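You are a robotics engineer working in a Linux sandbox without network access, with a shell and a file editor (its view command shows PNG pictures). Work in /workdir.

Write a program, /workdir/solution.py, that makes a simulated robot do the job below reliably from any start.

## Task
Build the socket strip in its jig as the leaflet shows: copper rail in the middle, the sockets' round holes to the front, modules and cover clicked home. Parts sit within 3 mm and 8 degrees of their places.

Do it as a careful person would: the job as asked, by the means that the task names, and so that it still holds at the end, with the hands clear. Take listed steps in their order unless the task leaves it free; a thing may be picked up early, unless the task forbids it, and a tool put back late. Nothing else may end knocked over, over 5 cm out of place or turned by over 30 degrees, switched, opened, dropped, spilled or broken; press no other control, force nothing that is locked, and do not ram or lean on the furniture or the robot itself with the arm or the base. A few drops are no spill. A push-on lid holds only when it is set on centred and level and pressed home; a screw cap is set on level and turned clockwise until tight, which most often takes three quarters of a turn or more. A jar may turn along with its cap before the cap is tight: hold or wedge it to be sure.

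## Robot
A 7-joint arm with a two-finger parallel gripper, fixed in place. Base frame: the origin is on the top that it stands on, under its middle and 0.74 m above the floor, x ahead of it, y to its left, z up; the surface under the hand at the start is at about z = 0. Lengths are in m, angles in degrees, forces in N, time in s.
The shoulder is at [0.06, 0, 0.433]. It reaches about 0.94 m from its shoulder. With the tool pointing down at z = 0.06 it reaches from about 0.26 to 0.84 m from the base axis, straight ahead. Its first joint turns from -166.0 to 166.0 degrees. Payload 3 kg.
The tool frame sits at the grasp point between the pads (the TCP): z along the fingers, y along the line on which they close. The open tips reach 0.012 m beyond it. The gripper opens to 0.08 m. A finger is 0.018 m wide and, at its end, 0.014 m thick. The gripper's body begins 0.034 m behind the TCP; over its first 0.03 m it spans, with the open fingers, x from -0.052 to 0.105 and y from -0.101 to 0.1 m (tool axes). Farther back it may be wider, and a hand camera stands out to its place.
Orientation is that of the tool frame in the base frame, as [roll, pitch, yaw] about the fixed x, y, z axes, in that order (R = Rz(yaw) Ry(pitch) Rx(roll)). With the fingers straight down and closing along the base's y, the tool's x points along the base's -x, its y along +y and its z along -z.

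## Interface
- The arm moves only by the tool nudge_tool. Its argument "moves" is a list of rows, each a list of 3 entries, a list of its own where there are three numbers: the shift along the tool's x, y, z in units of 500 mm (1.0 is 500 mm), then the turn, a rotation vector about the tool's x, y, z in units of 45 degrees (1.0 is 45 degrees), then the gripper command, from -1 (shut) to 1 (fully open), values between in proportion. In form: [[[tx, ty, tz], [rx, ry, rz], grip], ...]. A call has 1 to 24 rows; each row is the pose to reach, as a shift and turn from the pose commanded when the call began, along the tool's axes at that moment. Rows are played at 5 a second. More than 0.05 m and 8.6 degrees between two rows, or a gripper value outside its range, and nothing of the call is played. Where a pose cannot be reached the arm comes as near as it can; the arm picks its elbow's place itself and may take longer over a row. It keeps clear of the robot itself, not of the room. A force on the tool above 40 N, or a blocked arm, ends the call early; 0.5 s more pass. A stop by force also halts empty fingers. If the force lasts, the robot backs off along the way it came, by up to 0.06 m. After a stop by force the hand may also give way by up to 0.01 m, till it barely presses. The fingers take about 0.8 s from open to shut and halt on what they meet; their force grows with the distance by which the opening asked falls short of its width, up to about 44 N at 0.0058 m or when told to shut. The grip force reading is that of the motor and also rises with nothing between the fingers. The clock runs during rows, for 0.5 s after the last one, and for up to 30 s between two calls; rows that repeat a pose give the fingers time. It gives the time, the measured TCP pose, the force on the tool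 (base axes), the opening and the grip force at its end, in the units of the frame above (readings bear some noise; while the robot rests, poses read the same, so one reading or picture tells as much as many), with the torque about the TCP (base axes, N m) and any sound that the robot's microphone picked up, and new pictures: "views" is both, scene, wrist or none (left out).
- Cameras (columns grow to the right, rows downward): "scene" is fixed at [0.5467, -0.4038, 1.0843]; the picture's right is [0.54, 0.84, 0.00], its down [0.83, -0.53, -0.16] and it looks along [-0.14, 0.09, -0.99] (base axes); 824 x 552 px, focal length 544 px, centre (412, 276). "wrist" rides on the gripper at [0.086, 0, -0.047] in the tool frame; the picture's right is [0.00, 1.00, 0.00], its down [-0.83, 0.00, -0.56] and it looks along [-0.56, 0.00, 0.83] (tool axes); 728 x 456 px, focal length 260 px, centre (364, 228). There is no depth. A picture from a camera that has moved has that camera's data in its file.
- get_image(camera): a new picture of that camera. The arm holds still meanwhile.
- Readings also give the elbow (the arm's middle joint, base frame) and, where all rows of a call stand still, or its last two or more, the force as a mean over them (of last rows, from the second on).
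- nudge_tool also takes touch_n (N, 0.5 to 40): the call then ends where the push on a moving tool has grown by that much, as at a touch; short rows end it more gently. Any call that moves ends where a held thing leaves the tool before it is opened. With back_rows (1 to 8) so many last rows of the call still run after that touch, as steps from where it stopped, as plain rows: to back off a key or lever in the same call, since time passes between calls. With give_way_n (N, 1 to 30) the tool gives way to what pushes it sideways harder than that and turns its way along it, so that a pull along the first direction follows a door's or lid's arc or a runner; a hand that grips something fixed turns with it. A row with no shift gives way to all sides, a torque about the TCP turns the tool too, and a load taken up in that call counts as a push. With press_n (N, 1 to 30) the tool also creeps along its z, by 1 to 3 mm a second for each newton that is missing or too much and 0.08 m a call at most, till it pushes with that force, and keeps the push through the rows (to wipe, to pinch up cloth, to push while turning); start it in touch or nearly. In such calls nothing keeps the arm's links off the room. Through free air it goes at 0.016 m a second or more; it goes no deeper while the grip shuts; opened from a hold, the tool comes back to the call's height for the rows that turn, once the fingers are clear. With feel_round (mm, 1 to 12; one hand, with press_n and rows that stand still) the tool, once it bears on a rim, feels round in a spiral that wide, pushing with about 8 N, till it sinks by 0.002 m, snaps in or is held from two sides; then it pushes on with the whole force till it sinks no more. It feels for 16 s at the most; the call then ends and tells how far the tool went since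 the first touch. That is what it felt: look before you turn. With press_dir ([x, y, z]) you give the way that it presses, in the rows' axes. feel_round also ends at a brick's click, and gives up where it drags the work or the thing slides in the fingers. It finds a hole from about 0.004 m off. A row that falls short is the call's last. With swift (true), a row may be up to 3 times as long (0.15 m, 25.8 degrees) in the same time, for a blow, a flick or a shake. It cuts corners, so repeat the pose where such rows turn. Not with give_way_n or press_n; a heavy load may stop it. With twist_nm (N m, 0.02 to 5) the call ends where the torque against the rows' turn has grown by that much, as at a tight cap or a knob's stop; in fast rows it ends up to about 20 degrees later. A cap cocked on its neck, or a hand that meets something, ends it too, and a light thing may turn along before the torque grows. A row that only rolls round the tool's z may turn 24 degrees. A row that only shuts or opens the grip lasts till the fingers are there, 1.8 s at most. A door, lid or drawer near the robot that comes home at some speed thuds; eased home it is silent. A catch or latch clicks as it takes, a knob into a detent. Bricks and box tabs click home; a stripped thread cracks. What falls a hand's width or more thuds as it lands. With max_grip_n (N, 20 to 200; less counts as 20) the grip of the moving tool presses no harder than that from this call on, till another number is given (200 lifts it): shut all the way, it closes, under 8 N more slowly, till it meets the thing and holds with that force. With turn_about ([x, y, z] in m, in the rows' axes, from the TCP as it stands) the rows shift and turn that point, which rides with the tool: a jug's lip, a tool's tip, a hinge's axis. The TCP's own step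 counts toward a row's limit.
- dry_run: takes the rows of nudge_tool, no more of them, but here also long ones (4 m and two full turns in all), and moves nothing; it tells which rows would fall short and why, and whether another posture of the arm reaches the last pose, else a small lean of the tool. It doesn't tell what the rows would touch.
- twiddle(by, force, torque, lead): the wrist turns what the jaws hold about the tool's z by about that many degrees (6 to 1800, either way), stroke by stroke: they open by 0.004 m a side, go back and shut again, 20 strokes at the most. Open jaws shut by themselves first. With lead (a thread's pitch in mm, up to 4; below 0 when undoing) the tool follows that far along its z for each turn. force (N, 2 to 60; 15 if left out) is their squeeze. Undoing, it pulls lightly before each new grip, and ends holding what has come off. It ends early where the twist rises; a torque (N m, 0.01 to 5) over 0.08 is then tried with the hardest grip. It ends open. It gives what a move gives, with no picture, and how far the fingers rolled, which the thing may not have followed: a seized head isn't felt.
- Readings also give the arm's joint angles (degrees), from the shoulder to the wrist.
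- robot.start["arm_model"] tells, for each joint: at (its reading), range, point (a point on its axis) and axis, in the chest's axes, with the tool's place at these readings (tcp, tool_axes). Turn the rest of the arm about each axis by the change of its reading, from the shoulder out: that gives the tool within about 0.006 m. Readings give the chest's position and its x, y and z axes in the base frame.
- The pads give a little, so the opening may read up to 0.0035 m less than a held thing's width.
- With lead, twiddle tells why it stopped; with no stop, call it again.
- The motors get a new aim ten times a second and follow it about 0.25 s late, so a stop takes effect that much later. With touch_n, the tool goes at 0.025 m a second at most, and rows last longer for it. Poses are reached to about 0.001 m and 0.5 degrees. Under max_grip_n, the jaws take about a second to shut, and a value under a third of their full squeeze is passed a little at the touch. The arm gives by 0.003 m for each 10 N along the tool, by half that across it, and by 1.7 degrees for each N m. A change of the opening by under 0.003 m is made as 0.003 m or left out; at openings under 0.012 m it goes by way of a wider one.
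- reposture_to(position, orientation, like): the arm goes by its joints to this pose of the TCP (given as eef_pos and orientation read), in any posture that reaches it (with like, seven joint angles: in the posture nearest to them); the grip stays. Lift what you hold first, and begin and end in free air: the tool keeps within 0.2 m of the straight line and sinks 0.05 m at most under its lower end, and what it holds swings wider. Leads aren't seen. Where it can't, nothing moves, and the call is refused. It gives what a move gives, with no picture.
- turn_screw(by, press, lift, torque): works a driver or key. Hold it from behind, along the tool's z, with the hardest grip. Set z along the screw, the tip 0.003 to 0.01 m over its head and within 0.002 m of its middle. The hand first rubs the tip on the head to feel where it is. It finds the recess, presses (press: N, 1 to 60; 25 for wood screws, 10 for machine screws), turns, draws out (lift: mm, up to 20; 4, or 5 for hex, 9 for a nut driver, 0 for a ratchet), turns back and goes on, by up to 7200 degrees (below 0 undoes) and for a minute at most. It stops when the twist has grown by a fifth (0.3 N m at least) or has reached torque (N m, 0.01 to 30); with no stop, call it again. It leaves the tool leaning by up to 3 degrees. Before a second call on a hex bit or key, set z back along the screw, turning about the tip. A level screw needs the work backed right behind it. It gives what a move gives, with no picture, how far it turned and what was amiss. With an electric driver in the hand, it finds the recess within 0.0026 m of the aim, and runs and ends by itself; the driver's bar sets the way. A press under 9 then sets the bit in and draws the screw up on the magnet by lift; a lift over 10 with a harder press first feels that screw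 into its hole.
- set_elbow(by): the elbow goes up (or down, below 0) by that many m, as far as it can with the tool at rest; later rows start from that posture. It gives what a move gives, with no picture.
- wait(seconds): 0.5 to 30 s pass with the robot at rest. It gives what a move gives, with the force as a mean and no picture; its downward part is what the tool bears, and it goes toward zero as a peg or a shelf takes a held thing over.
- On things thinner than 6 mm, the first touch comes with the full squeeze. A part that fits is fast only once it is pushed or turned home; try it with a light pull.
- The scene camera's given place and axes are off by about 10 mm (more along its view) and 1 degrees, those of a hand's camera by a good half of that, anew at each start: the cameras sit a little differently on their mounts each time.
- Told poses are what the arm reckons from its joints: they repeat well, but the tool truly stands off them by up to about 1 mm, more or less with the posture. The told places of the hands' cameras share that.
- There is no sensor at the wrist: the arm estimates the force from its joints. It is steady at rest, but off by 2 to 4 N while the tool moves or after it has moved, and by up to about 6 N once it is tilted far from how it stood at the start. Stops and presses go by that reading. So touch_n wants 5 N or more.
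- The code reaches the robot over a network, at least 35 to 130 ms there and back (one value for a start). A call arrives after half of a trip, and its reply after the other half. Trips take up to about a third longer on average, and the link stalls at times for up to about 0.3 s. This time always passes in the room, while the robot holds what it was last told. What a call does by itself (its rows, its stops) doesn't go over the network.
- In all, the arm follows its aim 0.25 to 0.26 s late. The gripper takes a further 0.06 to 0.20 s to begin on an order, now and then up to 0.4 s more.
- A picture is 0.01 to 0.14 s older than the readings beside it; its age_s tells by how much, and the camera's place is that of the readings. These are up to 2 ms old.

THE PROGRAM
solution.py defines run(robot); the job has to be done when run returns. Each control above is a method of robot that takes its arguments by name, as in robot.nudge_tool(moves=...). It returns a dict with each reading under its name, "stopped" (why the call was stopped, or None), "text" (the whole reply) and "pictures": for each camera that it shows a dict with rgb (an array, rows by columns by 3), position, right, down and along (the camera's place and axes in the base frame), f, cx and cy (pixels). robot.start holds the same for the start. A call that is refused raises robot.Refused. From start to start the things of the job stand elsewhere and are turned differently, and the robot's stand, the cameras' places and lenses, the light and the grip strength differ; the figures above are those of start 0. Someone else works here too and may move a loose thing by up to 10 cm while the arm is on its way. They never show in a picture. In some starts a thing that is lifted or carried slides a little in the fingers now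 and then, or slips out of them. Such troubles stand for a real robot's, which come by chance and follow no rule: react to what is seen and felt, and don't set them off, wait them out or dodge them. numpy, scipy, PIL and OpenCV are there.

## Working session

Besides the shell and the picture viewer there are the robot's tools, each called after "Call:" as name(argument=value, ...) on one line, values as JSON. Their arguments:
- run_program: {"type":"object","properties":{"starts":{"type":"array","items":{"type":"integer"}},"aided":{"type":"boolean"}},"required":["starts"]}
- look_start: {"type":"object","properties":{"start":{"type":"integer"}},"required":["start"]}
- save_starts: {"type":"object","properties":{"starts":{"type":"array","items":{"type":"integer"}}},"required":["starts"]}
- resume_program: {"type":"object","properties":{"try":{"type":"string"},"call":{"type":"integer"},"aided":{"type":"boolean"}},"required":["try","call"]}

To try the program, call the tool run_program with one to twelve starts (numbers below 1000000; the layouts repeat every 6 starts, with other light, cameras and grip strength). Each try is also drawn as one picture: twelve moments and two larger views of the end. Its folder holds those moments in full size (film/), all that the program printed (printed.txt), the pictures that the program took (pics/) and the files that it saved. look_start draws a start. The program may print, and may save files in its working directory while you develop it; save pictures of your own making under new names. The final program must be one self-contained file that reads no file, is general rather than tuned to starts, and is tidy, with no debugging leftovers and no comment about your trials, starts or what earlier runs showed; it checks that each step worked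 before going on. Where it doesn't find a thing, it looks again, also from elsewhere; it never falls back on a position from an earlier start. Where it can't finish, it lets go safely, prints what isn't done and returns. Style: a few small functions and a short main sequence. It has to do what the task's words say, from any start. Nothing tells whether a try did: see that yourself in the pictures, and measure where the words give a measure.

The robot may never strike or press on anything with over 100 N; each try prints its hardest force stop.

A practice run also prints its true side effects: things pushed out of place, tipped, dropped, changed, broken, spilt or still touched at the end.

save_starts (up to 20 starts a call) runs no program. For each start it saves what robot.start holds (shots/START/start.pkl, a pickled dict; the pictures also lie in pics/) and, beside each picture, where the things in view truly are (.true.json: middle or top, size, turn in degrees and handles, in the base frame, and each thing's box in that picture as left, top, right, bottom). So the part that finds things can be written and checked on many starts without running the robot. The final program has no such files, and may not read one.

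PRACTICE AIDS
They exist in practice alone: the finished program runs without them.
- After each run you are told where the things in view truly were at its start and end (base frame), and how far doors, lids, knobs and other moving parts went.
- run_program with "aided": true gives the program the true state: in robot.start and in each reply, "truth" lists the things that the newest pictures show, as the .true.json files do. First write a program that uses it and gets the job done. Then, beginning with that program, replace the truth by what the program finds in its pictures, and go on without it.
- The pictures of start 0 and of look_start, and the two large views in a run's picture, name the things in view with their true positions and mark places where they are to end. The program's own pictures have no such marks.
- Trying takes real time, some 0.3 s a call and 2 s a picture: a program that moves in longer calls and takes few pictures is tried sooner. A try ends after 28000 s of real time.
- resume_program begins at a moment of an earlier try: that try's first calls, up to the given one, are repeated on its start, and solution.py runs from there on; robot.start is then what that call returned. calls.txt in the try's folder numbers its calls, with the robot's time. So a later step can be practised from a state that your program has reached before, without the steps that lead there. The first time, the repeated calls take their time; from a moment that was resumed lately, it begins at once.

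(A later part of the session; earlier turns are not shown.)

```bash
cd /workdir; cat runs/064_start128/log.txt | cut -c1-200 | grep -v "^  look\|TRUTH\|move grip\|move settle" | sed -n '175,520p' | grep -n "" | awk 'NR<=400' | cut -c1-190 | grep -v "move hunt\|move install" | sed -n '60,260p'
```

```text
66:    swing [-35.  33.  -4. 125. -39.  35.   0.]  off 0.0 z118 t1418 F[0.3, -1.7, 0.1] w12.0 g0.1
67:    swing [-12.  22. -18. 147. -89.  15. -30.]  off 0.0 z121 t1420 F[1.4, -1.4, 1.3] w12.0 g0.0
68:    swing [-30.  34. -11. 120. -13.  47. -29.]  off 1.0 z121 t1423 F[-0.6, -1.1, 1.1] w12.0 g0.1
69:  recover cover [0.77] (407.9,-335.0,30.7) yaw 0.4 tilt 0.6 58s
70:  hunted cover (407.9,-335.0,30.7) yaw 0.4 tilt 0.6 False [0.18, 0.77, 0.3]
71:  plan cover (407.9,-335.0,30.7) yaw 0.4 tilt 0.6 (180, 0, 0, 0) via (389.4,-360.2,30.0) yaw 0.8 tilt 0.0 2.5 83s
72:    swing [-45.  34.   1. 135.   0.  11. -45.]  off 0.0 z78 t1455 F[1.5, -2.0, 0.7] w12.0 g0.1
73:  find cover [(0.78, 0.78)] (408.1,-334.7,30.7) yaw 0.4 tilt 0.6 [ 0.1 -0.3  0.   0.  -0.  -0. ] 2s
74:    move take [ 0.4 -0.3 -0.3 -0.   0.   0.1] t1462 F[1.3, -1.8, 1.3] w70.0 g0.1
75:    move take [ 0.4  0.4  0.4 -0.   0.   0.1] t1464 F[1.0, -2.3, 0.5] w57.4 g38.2
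76:    swing [-48.  35.  -0. 135.  -0.  11. -48.]  off 1.0 z77 t1465 F[0.2, -1.4, 0.2] w57.4 g37.9
77:    move set_down [ 0.4 -0.5 -0.8  0.   0.1 -0.1] t1466 F[0.8, -1.8, 0.0] w57.4 g38.1
78:    move set_down [ 0.4 -0.4 -2.2 -0.2  0.1 -0.1] t1468 F[-0.6, -1.1, 3.8] w57.4 g38.0
79:    move let_go [ 0.8 -0.2 -0.5 -0.1  0.1 -0.2] t1471 F[1.3, -2.8, 0.9] w69.4 g0.1
80:  plan cover (389.4,-360.2,30.0) yaw 0.8 tilt 0.0 (180, -20, 0, -146) via (656.0,-356.3,-63.1) yaw 0.8 tilt 38.5 2.5 5s
81:    swing [ -90.   37.   26.  139.   89.    3. -160.]  off 3.0 z62 t1479 F[2.8, -1.2, 0.3] w69.4 g0.1
82:  find cover [(0.76, 0.76)] (391.3,-360.8,30.0) yaw 1.0 tilt 0.0 [ 1.9  0.6 -0.   0.   0.  -0.2] 3s
83:    move take [ 0.3  0.4  0.3 -0.2  0.3  0.1] t1486 F[2.0, -2.3, 1.2] w69.4 g0.0
84:    move take [-0.4  0.2  0.4 -0.2  0.2  0.1] t1489 F[1.3, -1.5, 0.9] w0.0 g29.5 stopped=stopped in row 3: the held thing left the tool; the commanded pose is now the measured one
85:cover: the fingers are empty
88:    swing [-64.  53.   7.  84.   8.  66.  27.]  off 1.0 z122 t1496 F[0.7, -2.5, 0.6] w12.0 g0.0
89:    swing [ -20.   27.  -26.  140. -100.    7.  -33.]  off 1.0 z122 t1500 F[2.7, -2.1, 0.7] w12.0 g0.1
90:    swing [-38.  41. -13. 109. -14.  49. -38.]  off 1.0 z122 t1503 F[-0.8, -1.8, -0.2] w12.0 g0.1
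91:  recover cover [0.76] (385.4,-361.6,30.9) yaw 0.9 tilt 1.2 58s
92:  hunted cover (385.4,-361.6,30.9) yaw 0.9 tilt 1.2 False [0.2, 0.76, 0.28]
93:  plan cover (385.4,-361.6,30.9) yaw 0.9 tilt 1.2 (180, 0, 0, 0) via (389.4,-360.2,30.0) yaw 0.8 tilt 0.0 2.5 85s
94:    swing [-50.  35.   1. 134.   0.  12. -50.]  off 1.0 z73 t1535 F[1.4, -1.8, 0.2] w12.0 g0.1
95:  find cover [(0.77, 0.77)] (385.5,-361.3,30.9) yaw 1.0 tilt 1.2 [ 0.1 -0.2  0.   0.  -0.  -0.1] 2s
96:    move take [-0.4  0.4 -0.4  0.2 -0.2  0. ] t1542 F[0.8, -2.4, -0.1] w70.0 g0.1
97:    move take [ 0.1  0.8  0.1  0.1 -0.2  0. ] t1546 F[1.3, -2.4, -0.1] w57.6 g37.8
98:    swing [-48.  35.  -0. 134.  -0.  10. -48.]  off 1.0 z73 t1546 F[1.2, -2.4, 0.0] w57.6 g38.8
99:    move set_down [-0.2 -0.2 -0.3  0.  -0.3  0.3] t1548 F[0.1, -2.1, -1.6] w57.6 g37.5
100:    move set_down [ 0.2 -0.3 -2.3 -0.2 -0.2  0.2] t1549 F[1.9, -1.8, 1.4] w57.6 g37.7 stopped=stopped in row 3: the force on the tool changed by as much as was asked; the commanded pose 
101:    move let_go [ 0.3  0.5  0.2  0.1 -0.   0.1] t1552 F[1.1, -1.8, -0.1] w69.6 g0.1
102:  plan cover (389.4,-360.2,30.0) yaw 0.8 tilt 0.0 (180, -20, 0, -146) via (656.0,-356.3,-63.1) yaw 0.8 tilt 38.5 2.5 4s
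103:    swing [ -90.   37.   26.  139.   89.    3. -160.]  off 3.0 z62 t1560 F[1.5, -2.3, 1.4] w69.6 g0.1
104:  find cover [(0.71, 0.71)] (391.3,-361.0,30.0) yaw 0.6 tilt 0.0 [ 1.9  0.8 -0.   0.   0.   0.3] 2s
105:    move take [0.7 0.5 0.4 0.1 0.  0.2] t1568 F[1.5, -2.9, -0.3] w69.6 g0.0
106:    move take [ 1.1  0.3  0.5 -0.   0.2  0.2] t1571 F[1.5, -0.9, -1.0] w57.8 g38.1
107:    swing [ -57.   30.    8.  122.   20.   68. -100.]  off 1.0 z160 t1580 F[0.4, -1.8, -1.8] w57.8 g38.6
108:    swing [-26.  24.  -8. 105. -50. 133. -40.]  off 2.0 z465 t1582 F[-1.2, -1.4, -0.1] w59.7 g38.0
109:    swing [-24.  37. -12. 104. -42. 122. -31.]  off 2.0 z334 t1584 F[-1.6, -1.9, 0.6] w59.7 g38.4
110:    move set_down [20.6 -1.  -1.5  0.   0.3 -1.3] t1585 F[-1.8, -1.5, 2.0] w59.2 g38.4 stopped=stopped in row 2: the force on the tool passed its limit at 40 N (the readings are from aft
111:    move set_down [23.4 -0.8  5.9 -0.6  4.2 -1.2] t1586 F[-1.9, -1.4, -1.8] w58.7 g37.7 stopped=stopped in row 2: the force on the tool passed its limit at 42 N (the readings are from af
112:    move set_down [21.9  1.2 -5.1 -1.   2.7 -1.5] t1587 F[-2.4, -0.7, 1.8] w58.3 g37.9 stopped=stopped in row 3: the force on the tool passed its limit at 40 N (the readings are from aft
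113:    move set_down [ 3.3  1.7 -5.3 -0.2  2.1 -0.1] t1589 F[5.3, 0.8, 14.8] w58.3 g38.5
114:    move set_down [-0.7  0.9 -1.1  0.2  0.9 -0. ] t1590 F[1.8, -2.1, -3.9] w47.9 g0.1
115:    move set_down [44.6 -0.1 -6.   0.   9.5 -0. ] t1590 F[-1.9, -2.1, 0.8] w25.0 g0.1 stopped=stopped in row 1: the held thing left the tool; the commanded pose is now the measured one
116:    move set_down [ 0.3 -0.4  0.2 -0.1  0.2  0. ] t1591 F[-0.7, -1.5, -0.2] w0.0 g29.6
117:    move set_down [ 0.6 -0.3 -0.6 -0.1 -0.2  0.1] t1592 F[0.2, -1.8, 1.5] w0.0 g29.4
118:    move set_down [ 0.4  0.1  0.1 -0.1  0.2  0. ] t1593 F[0.1, -2.3, 1.5] w0.0 g29.4
119:    move set_down [ 0.2 -0.3 -0.1 -0.1  0.1  0.1] t1595 F[1.1, -1.8, 0.1] w0.0 g30.0
120:cover: the fingers are empty
123:    swing [ -5.  48. -21. 104. -21.  24. -89.]  off 2.0 z122 t1599 F[2.1, -2.7, 0.7] w12.0 g0.1
124:    swing [-49.  60.  10.  72.  10.  67.  42.]  off 0.0 z121 t1604 F[0.8, -2.0, 1.4] w12.0 g0.1
125:    swing [-26.  47.  -6.  90.  -5.  49. -26.]  off 0.0 z149 t1606 F[0.6, -3.0, 1.0] w12.0 g0.0
126:    swing [ -3.  35. -22. 108. -21.  32. -93.]  off 0.0 z221 t1609 F[1.9, -1.7, 1.4] w12.0 g0.1
127:  recover cover [0.78] (340.4,-368.1,-0.1) yaw 177.9 tilt 0.3 48s
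128:  hunted cover (340.4,-368.1,-0.1) yaw 177.9 tilt 0.3 False [0.36, 0.36, 0.78]
129:  plan cover (340.4,-368.1,-0.1) yaw 177.9 tilt 0.3 (180, 15, 0, 0)  2.5 67s
130:    swing [-42.  37.   3. 124.   9.  13.  -5.]  off 1.0 z102 t1642 F[1.8, -1.8, 1.0] w12.0 g0.0
131:    swing [-81.  38.  28. 141.  39.  -6.  83.]  off 2.0 z71 t1645 F[0.9, -1.8, 0.6] w12.0 g0.1
132:  find cover [(0.88, 0.88)] (339.6,-368.3,0.0) yaw 177.9 tilt 0.0 [ 0.8  0.3  0.1 -0.  -0.3 -0. ] 2s
133:    move take [-0.8 -0.4 -0.2  0.1 -0.  -0.1] t1653 F[1.8, -2.0, -0.2] w69.8 g0.0
134:    move take [-0.4  0.  -0.3  0.1  0.   0.2] t1656 F[1.9, -2.7, 0.4] w57.8 g38.2
135:    swing [-92.  23.  34. 149.   7.   3. 114.]  off 3.0 z152 t1659 F[2.0, -1.0, -0.3] w57.8 g38.1
136:    swing [-58.  25.  12. 144.  -1.  15.  45.]  off 1.0 z114 t1661 F[0.3, -1.4, -1.4] w57.8 g37.9
137:    swing [-24.  27.  -9. 139.  -8.  28. -25.]  off 0.0 z108 t1664 F[-0.1, -2.0, 0.2] w57.8 g37.6
138:    swing [-23.  30. -10. 138.  -7.  25. -25.]  off 1.0 z88 t1664 F[0.1, -2.3, -0.3] w57.8 g37.7
139:  load [-0.7 -0.3  0.2  0.1 -0.2  0.1] 0.53 [(0.57, [-0.5, -0.3, 0.2, 0.0, -0.5, 0.2])]
140:  base [-0.  0.  0.  0.  0.  0.] 0.0
141:    move push_home [  9.7   0.1 -35.5  -0.6  -0.2  -0.5] t1667 F[0.9, -1.0, 2.3] w57.8 g38.1 stopped=stopped in row 2: the force on the tool changed by as much as was asked; the commande
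142:    move push_home [ 0.3 -0.1 -2.6  0.2 -0.2  0.1] t1668 F[-0.4, -0.9, 5.9] w57.8 g37.4
143:    move push_home [-0.1 -0.2 -4.2  0.1 -0.4 -0.2] t1669 F[-2.2, -1.0, 10.0] w57.8 g38.2
144:    move push_home [ 0.1 -0.1 -5.8  0.1 -0.6 -0.2] t1670 F[-2.4, -1.2, 12.7] w57.8 g38.3
145:    move push_home [-0.4 -0.3 -5.6  0.1 -0.6 -0.2] t1671 F[-1.2, -1.0, 11.9] w57.8 g38.3
146:    move push_home [-0.2  0.  -1.   0.5  0.1  0.1] t1672 F[-0.3, -2.5, 0.1] w57.8 g38.2
147:    move insert [ 0.5  0.  -0.1  0.5  0.3  0.1] t1673 F[0.6, -2.2, -0.3] w57.8 g38.0
148:cover: it didn't go in
149:    swing [-23.  26. -11. 141. -10.  27. -24.]  off 0.0 z109 t1674 F[0.6, -1.5, -0.1] w57.8 g38.1
150:    swing [-24.  27.  -9. 139.  -8.  28. -25.]  off 1.0 z108 t1675 F[0.4, -1.3, 0.3] w57.8 g37.9
151:    swing [-23.  30. -10. 138.  -7.  25. -25.]  off 1.0 z88 t1676 F[0.6, -1.8, 0.7] w57.8 g38.5
152:  load [-0.   0.   0.1  0.  -0.3 -0.1] 0.54 [(0.56, [0.3, 0.1, 0.3, 0.1, -0.9, -0.1])]
153:  base [-0.  0.  0.  0.  0.  0.] 0.0
154:    move push_home [  8.9   0.6 -33.6  -0.1  -0.7  -0.2] t1682 F[0.0, -0.8, 1.6] w57.8 g38.6 stopped=stopped in row 2: the force on the tool changed by as much as was asked; the commande
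155:    move push_home [-0.1  0.5 -1.9 -0.3 -0.3 -0.4] t1682 F[1.0, 0.6, 3.6] w57.8 g38.1
156:    move push_home [ 0.   0.6 -2.9 -0.4  0.4 -0.7] t1683 F[0.0, 0.7, 6.2] w57.8 g37.8
157:    move push_home [ 0.5  0.7 -4.5 -0.6  0.5 -0.8] t1684 F[0.3, 0.3, 10.7] w57.8 g38.1
158:    move push_home [ 0.5  0.7 -4.4 -0.6  0.6 -0.8] t1686 F[0.3, 0.4, 10.6] w57.8 g38.0
159:    move push_home [ 0.4  0.5 -0.2 -0.2  0.4 -0.3] t1687 F[0.5, 0.3, 0.9] w57.8 g37.8
160:    move insert [ 0.5 -0.5  0.2 -0.2  0.5  0.3] t1688 F[0.0, -1.2, -0.4] w57.8 g38.3
161:cover: it didn't go in
162:    swing [-24.  26. -10. 140.  -9.  28. -24.]  off 1.0 z109 t1689 F[0.0, -2.4, -0.9] w57.8 g38.3
163:    swing [-24.  27.  -9. 139.  -8.  28. -25.]  off 1.0 z108 t1690 F[-0.1, -1.6, 0.3] w57.8 g38.7
164:    swing [-23.  30. -10. 138.  -7.  25. -25.]  off 1.0 z88 t1690 F[0.7, -2.6, 1.1] w57.8 g38.5
165:  load [-0.4  0.2  0.3  0.  -0.1 -0.1] 0.54 [(0.55, [0.7, 0.1, 0.3, 0.1, -1.4, 0.0])]
166:  base [-0.  0.  0.  0.  0.  0.] 0.0
167:    move push_home [  8.1   0.8 -32.1  -0.4  -0.5  -0.2] t1695 F[0.7, 0.0, 0.1] w57.8 g38.2 stopped=stopped in row 2: the force on the tool changed by as much as was asked; the commanded
168:    move push_home [-0.3  1.3 -2.   0.2 -0.  -0.5] t1696 F[0.6, 3.6, 5.8] w57.8 g38.1
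169:    move push_home [ 0.3  1.1 -3.6 -0.1 -0.  -0.7] t1697 F[0.8, 5.8, 10.5] w57.8 g37.2
170:    move push_home [ 1.   1.3 -5.3 -0.1 -0.  -0.7] t1698 F[-1.0, 4.5, 14.1] w57.8 g38.5
171:    move push_home [ 0.8  1.4 -5.3 -0.1  0.1 -0.8] t1699 F[-0.7, 4.4, 13.9] w57.8 g38.2
172:    move push_home [ 0.1  1.1 -1.   0.3  0.2 -0.6] t1700 F[0.1, 3.5, 4.3] w57.8 g38.3
173:    move insert [ 0.4 -0.5  0.4  0.5  0.8  0. ] t1701 F[0.6, -1.6, 0.1] w57.8 g38.4
174:cover: it didn't go in
175:    swing [-23.  26. -11. 140. -10.  28. -24.]  off 1.0 z108 t1703 F[0.8, -3.4, -1.3] w57.8 g37.9
176:    swing [-57.  25.  11. 144.  -1.  15.  45.]  off 2.0 z112 t1706 F[1.7, -1.7, -0.7] w57.8 g38.2
177:    swing [-91.  24.  33. 148.   8.   3. 114.]  off 5.0 z153 t1708 F[2.5, -2.0, -0.7] w57.8 g37.8
178:    swing [-81.  38.  26. 142.  26.  -6.  95.]  off 3.0 z72 t1709 F[1.5, -1.5, -0.1] w57.8 g38.0
179:    move set_down [ 0.5  0.2 -0.4  0.1 -0.3  0. ] t1710 F[2.5, -1.2, 0.3] w57.8 g38.1
180:    move set_down [ 1.   0.3 -1.2  0.2  0.3  0. ] t1712 F[3.2, -1.7, 1.5] w57.8 g37.5
181:    move let_go [ 0.4  0.1 -0.6  0.  -0.   0. ] t1714 F[0.9, -2.7, 0.6] w69.8 g0.0
182:  plan cover (339.6,-368.3,0.0) yaw 177.9 tilt 0.0 (180, 15, 0, 0)  2.5 1s
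183:    swing [-82.  38.  24. 144.  13.  -7. 106.]  off 1.0 z72 t1716 F[1.5, -1.7, 0.6] w69.8 g0.0
184:  find cover [(0.88, 0.88)] (338.7,-369.1,-0.0) yaw 178.0 tilt 0.0 [ 0.9  0.8 -0.   0.   0.   0.2] 2s
185:    move take [-0.3  0.1  0.2 -0.2  0.2  0. ] t1726 F[1.5, -1.4, 1.4] w69.8 g0.0
186:    move take [-0.8 -0.6 -0.1 -0.   0.2  0. ] t1728 F[2.0, -1.8, -0.4] w57.8 g37.6
187:    swing [-93.  24.  34. 150.   6.   3. 114.]  off 2.0 z151 t1731 F[1.3, -0.7, 0.0] w57.8 g37.8
188:    swing [-58.  25.  12. 144.  -1.  15.  45.]  off 0.0 z113 t1734 F[0.5, -2.5, -0.1] w57.8 g37.8
189:    swing [-24.  27.  -9. 139.  -8.  28. -25.]  off 0.0 z107 t1736 F[1.2, -2.7, -0.3] w57.8 g37.7
190:    swing [-23.  30. -10. 138.  -7.  25. -25.]  off 1.0 z87 t1737 F[0.6, -1.5, -0.4] w57.8 g38.4
191:  load [-0.  -0.4 -0.1  0.  -0.2 -0.2] 0.56 [(0.57, [0.1, -0.3, 0.1, 0.0, -0.5, -0.0])]
192:  base [-0.  0.  0.  0.  0.  0.] 0.0
193:    move push_home [  8.1   0.7 -32.3  -0.1  -0.5  -0.5] t1741 F[0.2, 0.2, 1.8] w57.8 g38.3 stopped=stopped in row 2: the force on the tool changed by as much as was asked; the commanded
194:    move push_home [ 0.2  0.7 -1.9  0.1 -0.4 -0.4] t1742 F[1.3, 3.1, 6.6] w57.8 g37.8
195:    move push_home [ 0.6  0.7 -3.6 -0.  -0.3 -0.6] t1742 F[-0.1, 3.5, 12.3] w57.8 g38.3
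196:    move push_home [ 1.   0.8 -5.1 -0.1  0.3 -1. ] t1743 F[0.5, 3.3, 14.8] w57.8 g38.1
197:    move push_home [ 0.9  0.8 -5.  -0.1  0.5 -1. ] t1745 F[0.8, 3.3, 14.8] w57.8 g38.2
198:    move push_home [ 0.4  1.1 -0.2  0.2  0.6 -0.7] t1746 F[0.7, 3.1, 4.1] w57.8 g38.4
199:    move insert [ 0.7 -0.7  1.   0.3  0.6  0.5] t1747 F[0.0, -1.2, -0.5] w57.8 g37.8
200:cover: it didn't go in
201:    swing [-23.  26. -10. 140.  -9.  27. -24.]  off 0.0 z109 t1748 F[0.3, -2.5, -0.9] w57.8 g37.5
202:    swing [-24.  27.  -9. 139.  -8.  28. -25.]  off 1.0 z108 t1749 F[-0.3, -1.9, 0.0] w57.8 g37.6
203:    swing [-23.  30. -10. 138.  -7.  25. -25.]  off 1.0 z88 t1750 F[0.2, -2.4, 0.3] w57.8 g37.7
204:  load [ 0.8  0.2  0.5  0.1 -2.3  0.1] 0.47 [(0.55, [0.8, 0.2, 0.5, 0.1, -2.3, 0.1])]
205:  base [-0.  0.  0.  0.  0.  0.] 0.0
206:    move push_home [  9.3   0.1 -31.6  -0.2  -1.1  -0.8] t1752 F[0.3, 0.4, 2.0] w57.8 g37.9 stopped=stopped in row 2: the force on the tool changed by as much as was asked; the commanded
207:    move push_home [-0.   0.6 -2.  -0.   0.3 -0.7] t1753 F[0.9, 1.6, 5.6] w57.9 g37.9
208:    move push_home [ 0.5  0.4 -3.5 -0.2  0.6 -0.9] t1754 F[0.3, 3.5, 12.1] w57.9 g37.6
209:    move push_home [ 1.   0.2 -5.1 -0.3  0.7 -1. ] t1755 F[-0.5, 3.7, 15.5] w57.9 g38.4
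210:    move push_home [ 0.9  0.3 -5.1 -0.4  0.9 -1. ] t1756 F[-0.3, 3.7, 15.9] w57.9 g37.7
211:    move push_home [-0.1  0.5 -0.8  0.1  0.9 -0.7] t1758 F[2.3, 2.9, 3.7] w57.9 g37.9
212:    move insert [ 0.4 -1.1  0.4  0.1  1.   0.4] t1758 F[0.6, -2.4, -0.2] w57.9 g38.4
213:cover: it didn't go in
214:    swing [-23.  27. -11. 139. -11.  31. -23.]  off 1.0 z108 t1759 F[0.7, -2.2, 0.3] w57.9 g38.1
215:    swing [-24.  27.  -9. 139.  -8.  28. -25.]  off 1.0 z107 t1760 F[0.2, -2.1, -0.1] w57.9 g38.3
216:    swing [-23.  30. -10. 138.  -7.  25. -25.]  off 1.0 z88 t1761 F[0.0, -2.1, 0.0] w57.9 g38.3
217:  load [-0.5  0.1  0.   0.  -0.2  0.1] 0.48 [(0.56, [1.3, 0.0, 0.0, 0.1, -2.7, 0.1])]
218:  base [-0.  0.  0.  0.  0.  0.] 0.0
219:    move push_home [ 10.4   0.4 -31.9  -0.   -0.4  -0.3] t1764 F[0.1, -2.0, 0.3] w57.9 g37.8 stopped=stopped in row 2: the force on the tool changed by as much as was asked; the commande
220:    move push_home [-0.3  0.5 -1.4 -0.1  0.4 -0.9] t1765 F[-2.6, 3.3, 7.4] w57.9 g37.8
221:    move push_home [ 0.3  0.5 -3.2 -0.1  0.4 -0.9] t1765 F[-2.0, 2.5, 10.0] w57.9 g38.1
222:    move push_home [ 0.6  0.5 -4.7 -0.4  0.4 -1. ] t1766 F[-3.4, 2.5, 15.6] w57.9 g37.9
223:    move push_home [ 0.4  0.5 -4.7 -0.5  0.4 -1.1] t1768 F[-2.5, 4.3, 16.1] w57.9 g38.3
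224:    move push_home [-0.8  0.5 -0.9 -0.   0.3 -0.9] t1769 F[0.2, 4.6, 4.6] w57.9 g37.6
225:    move insert [-0.4 -0.2  1.3  0.2  0.2 -0.1] t1770 F[0.0, -2.2, -0.6] w57.9 g38.0
226:cover: it didn't go in
227:    swing [-23.  27. -10. 139. -10.  30. -23.]  off 1.0 z107 t1772 F[0.3, -2.8, -0.8] w57.9 g38.1
228:    swing [-60.  26.  14. 144.  -3.  16.  45.]  off 1.0 z107 t1775 F[1.5, -2.1, 0.1] w57.9 g37.8
229:    swing [-97.  26.  38. 149.   5.   1. 114.]  off 3.0 z153 t1777 F[1.7, -1.8, -0.9] w57.9 g38.1
230:    swing [-84.  40.  32. 140.  45.  -7.  76.]  off 3.0 z73 t1779 F[1.5, -1.3, 0.2] w57.9 g37.8
231:    move set_down [-0.9  0.5 -0.4 -0.3 -0.1 -0.2] t1780 F[1.9, -0.6, -0.1] w57.8 g37.8
232:    move set_down [ 0.3  0.8 -1.2 -0.1  0.2 -0.2] t1781 F[1.1, -1.9, 1.7] w57.9 g37.8
233:    move let_go [-0.1 -0.3 -0.  -0.1 -0.3  0.3] t1784 F[2.0, -1.8, 1.0] w69.8 g0.2
234:  plan cover (338.7,-369.1,-0.0) yaw 178.0 tilt 0.0 (180, 15, 0, 0)  2.5 1s
235:    swing [-81.  38.  27. 142.  33.  -6.  88.]  off 1.0 z72 t1786 F[1.8, -2.5, 0.6] w69.8 g0.0
236:  find cover [(0.87, 0.87)] (337.1,-369.8,0.0) yaw 178.4 tilt 0.0 [ 1.5  0.8  0.  -0.  -0.   0.4] 2s
237:    move take [-0.  -1.1  0.3 -0.  -0.1  0. ] t1794 F[1.6, -2.0, 1.1] w69.8 g0.1
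238:    move take [-0.2 -0.5  0.5  0.1 -0.2 -0.3] t1798 F[2.2, -1.5, -0.4] w57.8 g37.9
239:    swing [-93.  23.  33. 149.   5.   3. 114.]  off 4.0 z151 t1800 F[2.1, -1.6, -0.6] w57.8 g38.0
240:    swing [-58.  25.  12. 144.  -2.  15.  45.]  off 2.0 z114 t1803 F[0.7, -1.9, -0.4] w57.8 g37.7
241:    swing [-24.  27.  -9. 139.  -8.  28. -25.]  off 0.0 z107 t1805 F[0.0, -2.8, 0.5] w57.8 g37.2
242:    swing [-23.  30. -10. 138.  -7.  25. -25.]  off 1.0 z87 t1806 F[0.1, -3.3, 0.2] w57.8 g37.6
243:  load [-1.1 -0.1 -3.7  0.1 -1.  -0.2] 0.13 [(0.55, [-1.1, -0.1, -3.7, 0.1, -1.0, -0.2])]
244:  base [-0.  0.  0.  0.  0.  0.] 0.0
245:    move push_home [ 10.2  -0.1 -34.4   0.2  -0.2  -0.5] t1809 F[-0.3, -2.6, -0.6] w57.8 g37.7 stopped=stopped in row 2: the force on the tool changed by as much as was asked; the comman
246:    move push_home [ 0.3 -0.1 -1.1 -0.3  0.1  0. ] t1810 F[-0.5, -1.7, 0.3] w57.8 g37.9
247:    move push_home [ 0.2  0.1 -2.2 -0.5 -0.3  0.1] t1810 F[-0.6, 0.0, 4.5] w57.8 g38.1
248:    move push_home [ 0.4  0.1 -3.9 -0.6 -0.4 -0.1] t1811 F[-2.1, -0.2, 8.4] w57.8 g37.1
249:    move push_home [ 0.8  0.5 -5.6 -0.7 -0.5 -0.1] t1812 F[-1.6, -0.8, 11.5] w57.8 g37.9
250:    move push_home [ 0.6  0.6 -5.7 -0.6 -0.5 -0.1] t1814 F[-1.2, -0.9, 11.3] w57.8 g37.7
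251:    move push_home [-0.1  1.  -0.6 -0.2  0.1 -0.1] t1815 F[1.1, 0.2, 0.5] w57.8 g37.8
252:    move insert [ 0.8  0.3 -0.2 -0.3  0.2  0. ] t1816 F[1.4, -1.9, 0.7] w57.8 g38.1
253:cover: it didn't go in
254:    swing [-24.  26. -10. 140.  -9.  29. -24.]  off 0.0 z113 t1817 F[-0.1, -2.1, -0.3] w57.8 g38.1
255:    swing [-24.  27.  -9. 139.  -8.  28. -25.]  off 0.0 z108 t1818 F[0.0, -1.2, 0.5] w57.8 g37.1
256:    swing [-23.  30. -10. 138.  -7.  25. -25.]  off 1.0 z88 t1818 F[0.1, -1.1, -0.2] w57.8 g37.8
257:  load [-0.6 -0.1  0.1 -0.  -0.2 -0.2] 0.49 [(0.53, [0.8, -0.7, -2.5, -0.1, -1.4, -0.3])]
258:  base [-0.  0.  0.  0.  0.  0.] 0.0
259:    move push_home [  8.6   0.7 -32.2  -0.   -0.2  -0.3] t1822 F[1.0, -0.5, 3.3] w57.8 g37.8 stopped=stopped in row 2: the force on the tool changed by as much as was asked; the commande
260:    move push_home [ 0.2  0.2 -1.6 -0.4 -0.2 -0.5] t1823 F[0.9, 4.0, 6.7] w57.8 g37.5
261:    move push_home [ 0.5  0.5 -3.1 -0.4  0.  -0.8] t1824 F[-1.6, 2.2, 12.3] w57.8 g37.6
262:    move push_home [ 0.9  0.4 -4.7 -0.6  0.1 -1. ] t1825 F[-1.1, 3.8, 15.1] w57.8 g37.8
263:    move push_home [ 0.8  0.3 -4.8 -0.5  0.1 -1.1] t1826 F[-0.9, 3.6, 14.9] w57.8 g37.3
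264:    move push_home [ 0.3  0.7 -0.7 -0.   0.1 -0.6] t1828 F[1.1, 1.1, 4.9] w57.8 g37.6
265:    move insert [ 0.5 -0.9  1.   0.   0.2  0.5] t1828 F[-0.4, -1.8, -0.7] w57.8 g38.2
266:cover: it didn't go in
267:    swing [-24.  26. -10. 140. -10.  29. -24.]  off 1.0 z113 t1830 F[0.9, -1.6, -0.9] w57.8 g37.8
268:    swing [-24.  27.  -9. 139.  -8.  28. -25.]  off 1.0 z108 t1830 F[0.0, -2.3, -0.6] w57.8 g37.7
269:    swing [-23.  30. -10. 138.  -7.  25. -25.]  off 1.0 z88 t1831 F[-0.4, -2.1, 0.0] w57.8 g37.5
270:  load [ 0.1 -0.   0.  -0.  -0.1 -0. ] 0.5 [(0.54, [1.3, -0.6, -2.5, -0.0, -1.1, -0.1])]
```

```bash
cd /workdir; cat src/e_plan.py
```

```text
# ---------------------------------------------------------------- reach and room

HAND = MM * np.array([box(-35, 35, -100, 100, -100, -37), box(-53, 107, -19, 19, -85, -34), block(92, 92, -250, -100)])
TABLE = (np.array([block(4000, 4000, -100, 0)]) * MM, np.eye(4))
HOVER = 45 * MM
EASY = 14  # the most strain at which the arm still works exactly
EASES = (None, (12, 0), (12, 5))  # tilt and lift at which a part may be let go
TIPPED = shift(0, 5 * MM, -7.7 * MM)  # where a flat rail comes to stand when it tips off a ledge
DETOURS = (  # mm up and away from the leaflet
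    (0, 0), (20, 0), (45, 0), (80, 0), (0, 60), (130, 0), (25, 120), (200, 0), (80, 160), (280, 0),
)


def raised(pose, height):
    return shift(z=height) @ pose


def backed(pose, distance=HOVER):
    return pose @ shift(z=-distance)


def levelled(pose):
    """The level pose on the table under a pose."""
    return shift(*pose[:2, 3]) @ turn(z=yaw_of(pose))


def waypoints(path):
    """Poses all along a path of straight moves that hardly turn."""
    return np.linspace(path[:-1], path[1:], 5).reshape(-1, 4, 4)


def station(frame, x, y, z, heading, pitch):
    """The tool's pose that puts the camera at a point of a frame."""
    pose = frame @ turn(z=heading) @ DOWN @ turn(y=pitch)
    pose[:3, 3] = apply(frame, [x, y, z]) - pose[:3, :3] @ CAMERA[:3, 3]
    return pose


class Chain:
    """The arm's joints, within ranges that keep its elbow up."""

    def __init__(self, start):
        model = start["arm_model"]
        self.zero, self.axes = np.array(model["at"]), unit(np.array(model["axis"]))
        self.points = np.add(model["point"], start["chest position"])
        self.tip = shift(*np.add(model["tcp"], start["chest position"]))
        self.tip[:3, :3] = Rotation.from_matrix(np.transpose(model["tool_axes"])).as_matrix()
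        self.low, self.high = (np.array(model["range"]) + [5, -5]).T
        self.low[2:5], self.high[2:5] = (-40, 38, -100), (40, 171, 100)

    def links(self, joints):
        steps = [shift(*point) @ turn(*axis * angle) @ shift(*-point)
                 for point, axis, angle in zip(self.points, self.axes, joints - self.zero)]
        return list(itertools.accumulate(steps, np.matmul))

    def tool(self, joints):
        return self.links(joints)[-1] @ self.tip

    def forearm(self, joints):
        """Boxes round the forearm and the wrist."""
        links = self.links(joints)
        elbow = apply(links[3], self.points[3])
        wrist, motor = apply(links[5], [self.points[5], self.points[5] + 80 * MM * self.axes[5]])
        centres = np.linspace([elbow, elbow], [wrist, motor], 5).reshape(-1, 3)
        return centres[:, None] + np.array([[-55], [55]]) * MM

    def solve(self, goal, seed=None):
        """The joints for a pose of the tool, or None. The elbow may fold less far when the wrist is turned aside."""
        if seed is None:
            bearing = np.degrees(np.arctan2(goal[1, 3], goal[0, 3] - self.points[0, 0]))
            seed = [bearing, 20, 0, 125, 0, 30, (bearing - yaw_of(goal) + 45) % 360 - 225]

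        def misses(joints):
            error, folded = self.tool(joints) - goal, max(0, joints[3] + abs(joints[4]) / 16 - self.high[3])
            return np.r_[error[:3, 3] / MM, error[:3, :3].ravel() * 200, folded, 0.02 * joints[2:5:2]]

        seed = np.clip(seed, self.low + 1, self.high - 1)
        result = least_squares(misses, seed, bounds=(self.low, self.high), max_nfev=40)
        return result.x if np.abs(result.fun[:-2]).max() < 0.5 else None


class Grasp:
    """A way to hold a part. pose is the tool's, in the part's frame, as the fingers shut; held is the
    same once the part is lifted, and release as it is let go at its seat."""

    def __init__(self, kind, heading, pitch, roll, offset, origin=None):
        body, twist = SHAPES[kind].solids[0], abs((heading + 45) % 90 - 45)
        origin = shift(z=GRIP_HEIGHTS[kind] * MM) if origin is None else origin
        level = origin @ turn(z=heading) @ shift(-offset * MM) @ DOWN @ turn(y=pitch)
        self.pose = level @ shift(z=10 * MM) @ turn(x=roll) @ shift(z=-10 * MM)
        self.heading, self.pitch = heading, pitch
        self.held = level if kind in RAILS else self.pose
        self.release = raised(self.held, 5.3 * MM * (kind in RAILS))
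        self.width = 2 * np.abs(apply(inverse(level), corners_of(body))[:, 1]).max()
        self.opening = min(self.width + (7 if kind == FLAT else 12.5) * MM, 80 * MM)
        self.cost = abs(pitch) / 2 + 2 * abs(roll) + 1.5 * twist + abs(offset) / 2 + (heading != 180)


def sound(kind, grasps):
    """The grasps that neither squeeze a button nor reach into a socket's tunnel."""
    if kind == "socket":
        return [grasp for grasp in grasps if abs(grasp.pose[0, 1]) < 0.55 or grasp.pose[2, 3] > 12 * MM]
    return [grasp for grasp in grasps if kind not in WITH_BUTTON or abs(grasp.pose[2, 1]) < 0.55]


@functools.cache
def seating_grasps(kind):
    """Grasps across a part, with the hand nearly upright. A rail is held off its middle, so
    that the camera sees its end, and it rolls into line with the pads as they shut."""
    rolls = (0, 5, -5, 10, -10, 14, -14, 18, -18, 22, -22) if kind in RAILS else (0,)
    offsets = (-28, -69) if kind in RAILS else (0, 30, -30, 60, -60) if kind in ("shell", "cover") else (0,)
    return [Grasp(kind, *way) for way in itertools.product((0, 180), (0, 8, -8, 15), rolls, offsets)]


@functools.cache
def righting_grasps(kind):
    """Grasps from any slant, with the tips some depth inside a module's nearest edge."""
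    grasps = []
    for heading, pitch, depth in itertools.product(range(0, 360, 90), range(-175, 180, 10), (6, 10, 15)):
        half = np.ptp(SHAPES[kind].solids[0], axis=0)[[heading // 90 % 2, 2]] / 2 / MM
        back, core = turn(y=-pitch)[::2, 2], np.maximum(half - depth, 0)
        x, z = np.clip(40 * back, -core, core) + 12 * back
        grasps.append(Grasp(kind, heading, pitch, 0, -x, shift(z=(half[1] + z) * MM)))
        grasps[-1].cost = 140 - 5 * depth
    return sound(kind, grasps)


@functools.cache
def flat_grasps():
    """Grasps for a rail that lies on its side. A pitched hand stands higher, for its fingers' corners."""
    slants = (0, 0), (0, 12), (0, -12), (0, 22), (0, -22), (15, 0), (25, 0)
    ways = itertools.product((0, 180), slants, (35, 50, 65, 80, 95), SIDES)
    return [Grasp(FLAT, heading, pitch, roll, offset * side, shift(z=(GRIP_HEIGHTS[FLAT] + pitch / 7) * MM))
            for heading, (pitch, roll), offset, side in ways]


def crown(kind, lie):
    """The level frame on top of a part's body that lies in one of the LIES, and the body's height."""
    body = SHAPES[kind].solids[0]
    height = np.abs(LIES[lie][2, :3]) @ np.ptp(body, axis=0)
    return shift(*body.mean(axis=0)) @ inverse(LIES[lie]) @ shift(z=height / 2), height


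@functools.cache
def fetching_grasps(kind, lie):
    """Grasps that are good enough to bring a module or the cover out of a tight place as it lies."""
    top, height = crown(kind, lie)
    if kind == "cover":
        ways = (0, 180), (0, 15), (0, 10, -10), (0, 50, -50, 100, -100, 145, -145)
        depths = [2 * MM, -2 * MM]
    else:
        offsets = 0, np.ptp(SHAPES[kind].solids[0], axis=0).min() / MM / 3
        ways = range(0, 360, 15), (0, -10, 15, 25, 35, 45, 55), (0, 10, -10, 20, -20), offsets
        depths = np.unique(np.minimum(3 * MM, height - np.array([13, 16, 19]) * MM))[::-1]
    origins = [top @ shift(z=-depth) for depth in depths] if lie else [None]
    return sound(kind, [Grasp(kind, *way) for way in itertools.product(*ways, origins)])


@functools.cache
def end_grasps():
    """Grasps for an end of the upturned cover, with the fingers slanting towards its middle."""
    return [Grasp("cover", heading, pitch * side, 0, 146 * side, crown("cover", 5)[0] @ shift(z=-11 * MM))
            for heading, side, pitch in itertools.product((0, 180), SIDES, (45, 32, 20))]


def swivel_path(grasp, place):
    """The tool's poses that lay the upturned cover, held by one end, down at a place the right way up.
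    Its far end trails on the table, which swivels it between the pads. Also gives the cover's poses."""
    ahead, shares = turn(z=180 * (grasp.held[0, 3] > 0)), np.linspace(0, 1, 9)
    poses = np.array([place @ ahead @ shift((197.5 - 30 * share) * MM) @ turn(y=65 - 63.5 * share)
                      @ shift(-167.5 * MM) @ ahead for share in shares])
    swivel = np.sign(grasp.pitch) * 160 - grasp.pitch
    return poses @ grasp.held @ np.array([turn(y=swivel * share) for share in shares]), poses


def eased(shape, pose, grasp, tilt, lift):
    """Where to let a part go so that it ends at a pose: tilted to keep the hand more upright, and lifted."""
    axis = unit(np.cross((pose @ grasp.held)[:3, 2], [0, 0, -1])) @ pose[:3, :3]
    return raised(shape.resting(pose @ turn(*axis * tilt)), lift * MM)


class Planner:
    """Chooses grasps and routes that the arm can reach and that keep it clear of things."""

    def __init__(self, chain, scene):
        self.chain, self.scene, self.margin = chain, scene, 2.5 * MM

    def room(self, tool, opening, obstacles, approach=0.0):
        """The gap round the hand at a pose, and on the last stretch of its way there."""
        hand = np.concatenate([HAND, fingers(opening, tips=10)])
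        hand[:, 0, 2] -= approach
        return gap(hand, tool, [TABLE, *obstacles])

    def arm_room(self, joints):
        """The gap between the forearm and the leaflet, the one thing that stands so high."""
        return gap(self.chain.forearm(joints), np.eye(4), [(leaflet.shape.solids, leaflet.pose)
                                                           for leaflet in self.scene.all("leaflet")])

    def grasp_room(self, part, pose, hold, opening):
        return self.room(pose @ hold, opening, [*self.scene.solids(part), (part.shape.solids, pose)], HOVER)

    def strain(self, tool):
        """How awkward the arm stands at a pose and on the way in; infinite where it can't get there."""
        postures = []
        for pose in (tool, backed(tool)):
            postures.append(self.chain.solve(pose))
            if postures[-1] is None or self.arm_room(postures[-1]) < 0:
                return np.inf
        slack = np.minimum(postures - self.chain.low, self.chain.high - postures)
        return np.abs(postures)[:, 2:5:2].mean() / 3 + 2 * max(0, 8 - slack.min())

    def allows(self, part, pose, hold, opening, slack=0.0, strain=np.inf):
        return self.grasp_room(part, pose, hold, opening) > self.margin - slack and self.strain(pose @ hold) < strain

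    def picks(self, part, pose, choice, worst=np.inf):
        """The grasps that can take a part lying at a pose, the best first. None is tried a third time."""
        choice = [grasp for grasp in choice if part.failed.count(grasp) < 2]
        rooms = [self.grasp_room(part, pose, grasp.pose, grasp.opening) for grasp in choice]
        queue = sorted((choice[i].cost + 15 * (choice[i] in part.failed) - 6 * min(room / MM, 6), i, False)
                       for i, room in enumerate(rooms) if room > self.margin)
        while queue:
            cost, i, solved = heapq.heappop(queue)
            if solved:
                yield choice[i]
            elif (strain := self.strain(pose @ choice[i].pose)) < worst:
                heapq.heappush(queue, (cost + strain, i, True))

    def vacancies(self, part, tumbles):
        """Free places on the table for a part that lies in one of these ways."""
        places, yaws = (self.scene.lane, (0, 180)) if part.kind == "cover" else (self.scene.vacant, (0, 90, -90, 180))
        poses = [part.shape.resting(place @ turn(z=yaw) @ tumble)
                 for place in places for yaw in yaws for tumble in tumbles]
        return [pose for pose in poses if gap(part.shape.solids, pose, self.scene.solids(part)) > 8 * MM]

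    def ledges(self, rail):
        """Places on the edge of the jig's plate, over which a flat rail tips upright."""
        spots = [(x, 48.5) for x in range(175, 100, -15)], [(0, 201.2), (15, 201.2), (30, 201.2)]
        poses = [self.scene.all("jig")[0].pose @ turn(z=yaw) @ shift(x * side * MM, y * MM)
                 for yaw in (0, 180, 90, 270) for x, y in spots[yaw % 180 > 0] for side in SIDES]
        landing = TIPPED @ shift(y=4 * MM)
        return [pose for pose in poses if gap(rail.shape.solids, pose @ landing, self.scene.solids(rail)) > 3 * MM]

    def mover(self, part, grasps, targets, onward, eases=EASES):
        """Gives a function that plans to put a part down at one of the targets from which it can be taken onward."""
        useful = functools.cache(lambda i: onward(targets[i]))

        def plan(origin):
            for grasp in self.picks(part, origin, grasps):
                for ease, (i, target) in itertools.product(eases, enumerate(targets)):
                    release = eased(part.shape, target, grasp, *ease) if ease else target
                    if self.allows(part, release, grasp.held, grasp.opening, strain=EASY) and useful(i):
                        return grasp, (release, target)
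            return None
        return plan

    def plan(self, part, origin, seat):
        """A grasp for a part lying at origin. If that grasp can't seat it, also a stopover: the poses in
        which the part is let go and comes to rest, to be taken anew. None where it can't be taken."""
        seats = functools.cache(lambda grasp: self.allows(part, seat, grasp.release, grasp.opening, strain=EASY))

        def direct(pose, worst=EASY):
            grasps = self.picks(part, pose, seating_grasps(part.kind), worst)
            return next(((grasp, None) for grasp in grasps if seats(grasp)), None)

        if part.form == FLAT:
            tip = self.mover(part, flat_grasps(), self.ledges(part), lambda pose: direct(pose @ TIPPED), [None])
            return tip(origin) or self.mover(part, flat_grasps(), self.vacancies(part, LIES[:1]), direct)(origin)
        if part.kind in MODULES:
            return direct(origin) or self.first_move(part, origin, direct)
        if part.kind == "cover" and origin[2, 2] < 0.7:
            return self.right_cover(part, origin, direct)
        return direct(origin) or direct(origin, np.inf)

    def right_cover(self, cover, origin, direct):
        """The next move of a cover that has fallen over: tip it off its side, turn it end over end,
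        or first carry it to where there is room for that."""
        places, others = self.vacancies(cover, LIES[:1]), self.scene.solids(cover)
        lie = max((2, 3, 5), key=lambda lie: LIES[lie][2, :3] @ origin[2, :3])
        if lie != 5:
            return self.mover(cover, fetching_grasps("cover", lie), places, direct, [(44, 3)])(origin)

        @functools.cache
        def landing(grasp):
            for place in places:
                path, poses = swivel_path(grasp, place)
                if (all(self.room(tool, 60 * MM, others) > 2 * MM for tool in path)
                        and all(gap(cover.shape.solids, pose, others) > 8 * MM for pose in poses)
                        and all(self.strain(tool) < EASY for tool in path[::2]) and direct(place)):
                    return grasp, (path @ inverse(grasp.held), place)
            return None

        def flip(pose):
            return next(filter(None, map(landing, self.picks(cover, pose, end_grasps(), EASY))), None)

        carry = self.mover(cover, fetching_grasps("cover", 5), self.vacancies(cover, LIES[5:]), flip)
        return flip(origin) or carry(origin)

    def first_move(self, part, origin, direct):
        """The first move of a module that can't go straight to its seat:
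        stand it up, carry it out, or roll it onto another side."""
        stand = self.mover(part, righting_grasps(part.kind), self.vacancies(part, LIES[:1]), direct)
        roll = self.mover(part, righting_grasps(part.kind), self.vacancies(part, LIES[1:4]), stand)
        carries = [self.mover(part, fetching_grasps(part.kind, i), self.vacancies(part, [lie]), onward)
                   for i, (lie, onward) in enumerate(zip(LIES, [direct, *[stand] * 4, roll]))
                   if lie[2, :3] @ origin[2, :3] > 0.7]
        up = origin[2, 2]
        moves = carries if up > 0.95 else [stand, *carries, roll] if up > -0.7 else [stand, roll, *carries]
        return next(filter(None, (move(origin) for move in moves)), None)

    def glides(self, part, steps):
        """Whether a part can slide through some motions without running into anything."""
        others = self.scene.solids(part)
        gaps = (gap(part.shape.solids, raised(step @ part.pose, 1.5 * MM), others) for step in steps)
        tight = min(next(gaps), 0) - 0.5 * MM
        return all(room >= tight for room in gaps)

    def slides(self, rail):
        """Free ways to slide a rail along, aside or both, the easiest first. Each lists its level poses in turn."""
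        level, asides = levelled(rail.pose), itertools.product((4, -4, 9, -9, 16, -16, 30, -30), (0, 3, -3, 6, -6))
        slides = itertools.product((0, 30, -30, 55, -55, 80, -80, 120, -120, 170, -170), [(0, 0), *asides])
        for x, (y, yaw) in sorted(slides, key=lambda slide: np.abs(np.hstack(slide)) @ [1, 6, 15])[1:]:
            along, aside = level @ shift(x * MM), shift(y=y * MM) @ turn(z=yaw)
            stages = [level] + [along] * bool(x) + [along @ aside] * bool(y)
            if self.glides(rail, waypoints(stages) @ inverse(level)):
                yield stages

    def shove(self, rail, start, end):
        """The ends of a stroke of the shut fingers that slides a rail between two level poses; or None.
        They push its end, or else press on its top, but not away from the arm's base, as they would dig in."""
        low, high = np.sort(apply(rail.pose, corners_of(rail.shape.bounds))[:, 2])[[0, -1]] + [13.5 * MM, 11.8 * MM]
        way = unit((end - start)[:3, 3])
        side, digs = round(way @ start[:3, 0]), way[:2] @ unit(start[:2, 3] - self.chain.points[0, :2]) > 0.55
        pushes = [[start @ shift(-120 * side * MM, y * MM, low), end @ shift(-112 * side * MM, y * MM, low)]
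                  for y in (0, 6, -6) if side]
        presses = [[start, end] @ shift(x * MM, y * MM, high)
                   for x in (0, 40, -40, 70, -70) for y in (0, 6, -6, 11, -11) if not digs]
        for ends, heading in itertools.product(pushes + presses, (90, 270, 180)):
            ends = list(ends @ turn(z=heading) @ DOWN)
            free = all(self.room(pose, 0, self.scene.solids(rail)) > 0.5 * MM for pose in waypoints(ends))
            if free and all(self.strain(pose) < EASY for pose in ends):
                return ends
        return None

    def drag(self, rail, seat):
        """Strokes of the shut fingers that bring a rail to where there is room to take it; or None."""
        for stages in self.slides(rail):
            if self.plan(rail, raised(stages[-1], rail.pose[2, 3]), seat):
                shoves = [self.shove(rail, *ends) for ends in itertools.pairwise(stages)]
                if all(shoves):
                    return shoves
        return None

    def strokes(self, cover, part):
        """Free ways for the cover's end to go over a module like a cap, or in beside it, and draw it away.
        Each is the cover's path and the module's motion. The cover slopes down from the jig's side."""
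        corners, others = apply(part.pose, corners_of(part.shape.bounds)), self.scene.solids(cover, part)
        middle = shift(*corners.mean(axis=0)[:2], corners[:, 2].max() - 15 * MM) @ turn(z=yaw_of(part.pose))
        jig = apply(inverse(middle), self.scene.all("jig")[0].pose[:3, 3])
        yaws = sorted(range(0, 360, 5), key=lambda yaw: yaw % 10)
        frames = [middle @ turn(z=yaw) for yaw in yaws if turn(z=yaw)[:3, 0] @ jig < 0]
        ways = itertools.product((0, 10, -10), (0.16, 0.12, 0.08), (0, *SIDES), (30, 15), (5, 9), frames)
        for skew, length, side, overlap, slope, frame in ways:
            ahead, aside, _ = apply(inverse(frame), corners).max(axis=0)
            motion = shift(*(frame @ turn(z=90 * side + skew))[:3, 0] * -length)
            tip = frame @ (shift(overlap * MM, side * (aside + 35 * MM)) if side else shift(ahead + 11 * MM))
            entry = tip @ shift(-60 * MM * abs(side))
            path = [raised(entry, HOVER), entry, tip, motion @ tip, motion @ entry, raised(motion @ entry, HOVER)]
            path = path @ turn(y=slope) @ shift(cover.shape.bounds[0, 0])
            if ((side or aside < 24 * MM) and self.glides(part, np.linspace(np.eye(4), motion, 8))
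                    and all(gap(cover.shape.solids, pose, others) > self.margin for pose in waypoints(path))):
                yield path, motion

    def rake(self, cover, part, seat):
        """A grasp for the cover, and the poses in which it draws a module out of a tight place; or None."""
        def fits(tool_path):
            return (all(self.room(pose, 60 * MM, self.scene.solids(cover)) > 5 * MM for pose in waypoints(tool_path))
                    and all(self.strain(pose) < EASY for pose in tool_path[1:-1]))

        ways = itertools.product((0, 180), (0, 15), [0], (120, -120))
        grasps = list(self.picks(cover, cover.pose, [Grasp("cover", *way) for way in ways]))
        for path, motion in self.strokes(cover, part):
            options = ((grasp, path @ turn(z=180 * (grasp.pose[0, 3] > 0))) for grasp in grasps)
            option = next(((grasp, path) for grasp, path in options if fits(path @ grasp.held)), None)
            if option and self.plan(part, motion @ part.pose, seat):
                return option
        return None

    def leeway(self, joints, opening, load, margin):
        """How much room there is to spare round the arm, and beyond a margin round the hand and its load."""
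        tool, obstacles = self.chain.tool(joints), self.scene.solids(load)
        carried = gap(load.shape.solids, tool @ load.in_hand, [TABLE, *obstacles]) if load else np.inf
        return min(self.arm_room(joints), self.room(tool, opening, obstacles) - margin, carried - margin)

    def clear(self, start, end, opening, load, margin, least=0.0):
        """Whether there is some least leeway all the way between two postures."""
        path = np.linspace(start, end, int(np.abs(end - start) @ [0.6, 0.6, 0.3, 0.4, 0.2, 0.2, 0.2]) + 2)
        return all(self.leeway(joints, opening, load, margin) >= least for joints in path)

    def route(self, start, goal, opening, load):
        """Postures that lead to a pose by the least detour up and away from the leaflet; None if there is no way."""
        end = self.chain.solve(goal)
        if end is None:
            return None
        away = sum(unit(leaflet.pose[:3, 2] * [1, 1, 0]) for leaflet in self.scene.all("leaflet")) + np.zeros(3)
        tight = min(0, self.leeway(start, opening, load, 2 * MM)), 0

        @functools.cache
        def aside(side, up, out):
            joints = (start, end)[side]
            if up + out == 0:
                return joints
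            moved = self.chain.solve(shift(*away * out * MM) @ raised(self.chain.tool(joints), up * MM), joints)
            return moved if moved is not None and self.clear(joints, moved, opening, load, MM, tight[side]) else None

        detours = sorted(itertools.product(DETOURS, DETOURS), key=np.sum)
        for margin, (leave, arrive) in itertools.product((14, 7, 3), detours):
            first, last = aside(0, *leave), aside(1, *arrive)
            if first is not None and last is not None and self.clear(first, last, opening, load, margin * MM):
                swing = np.linspace(first, last, int(abs(last - first)[0] / 45) + 2)[1:]
                return [first] * any(leave) + list(swing) + [end] * any(arrive)
        return None
```

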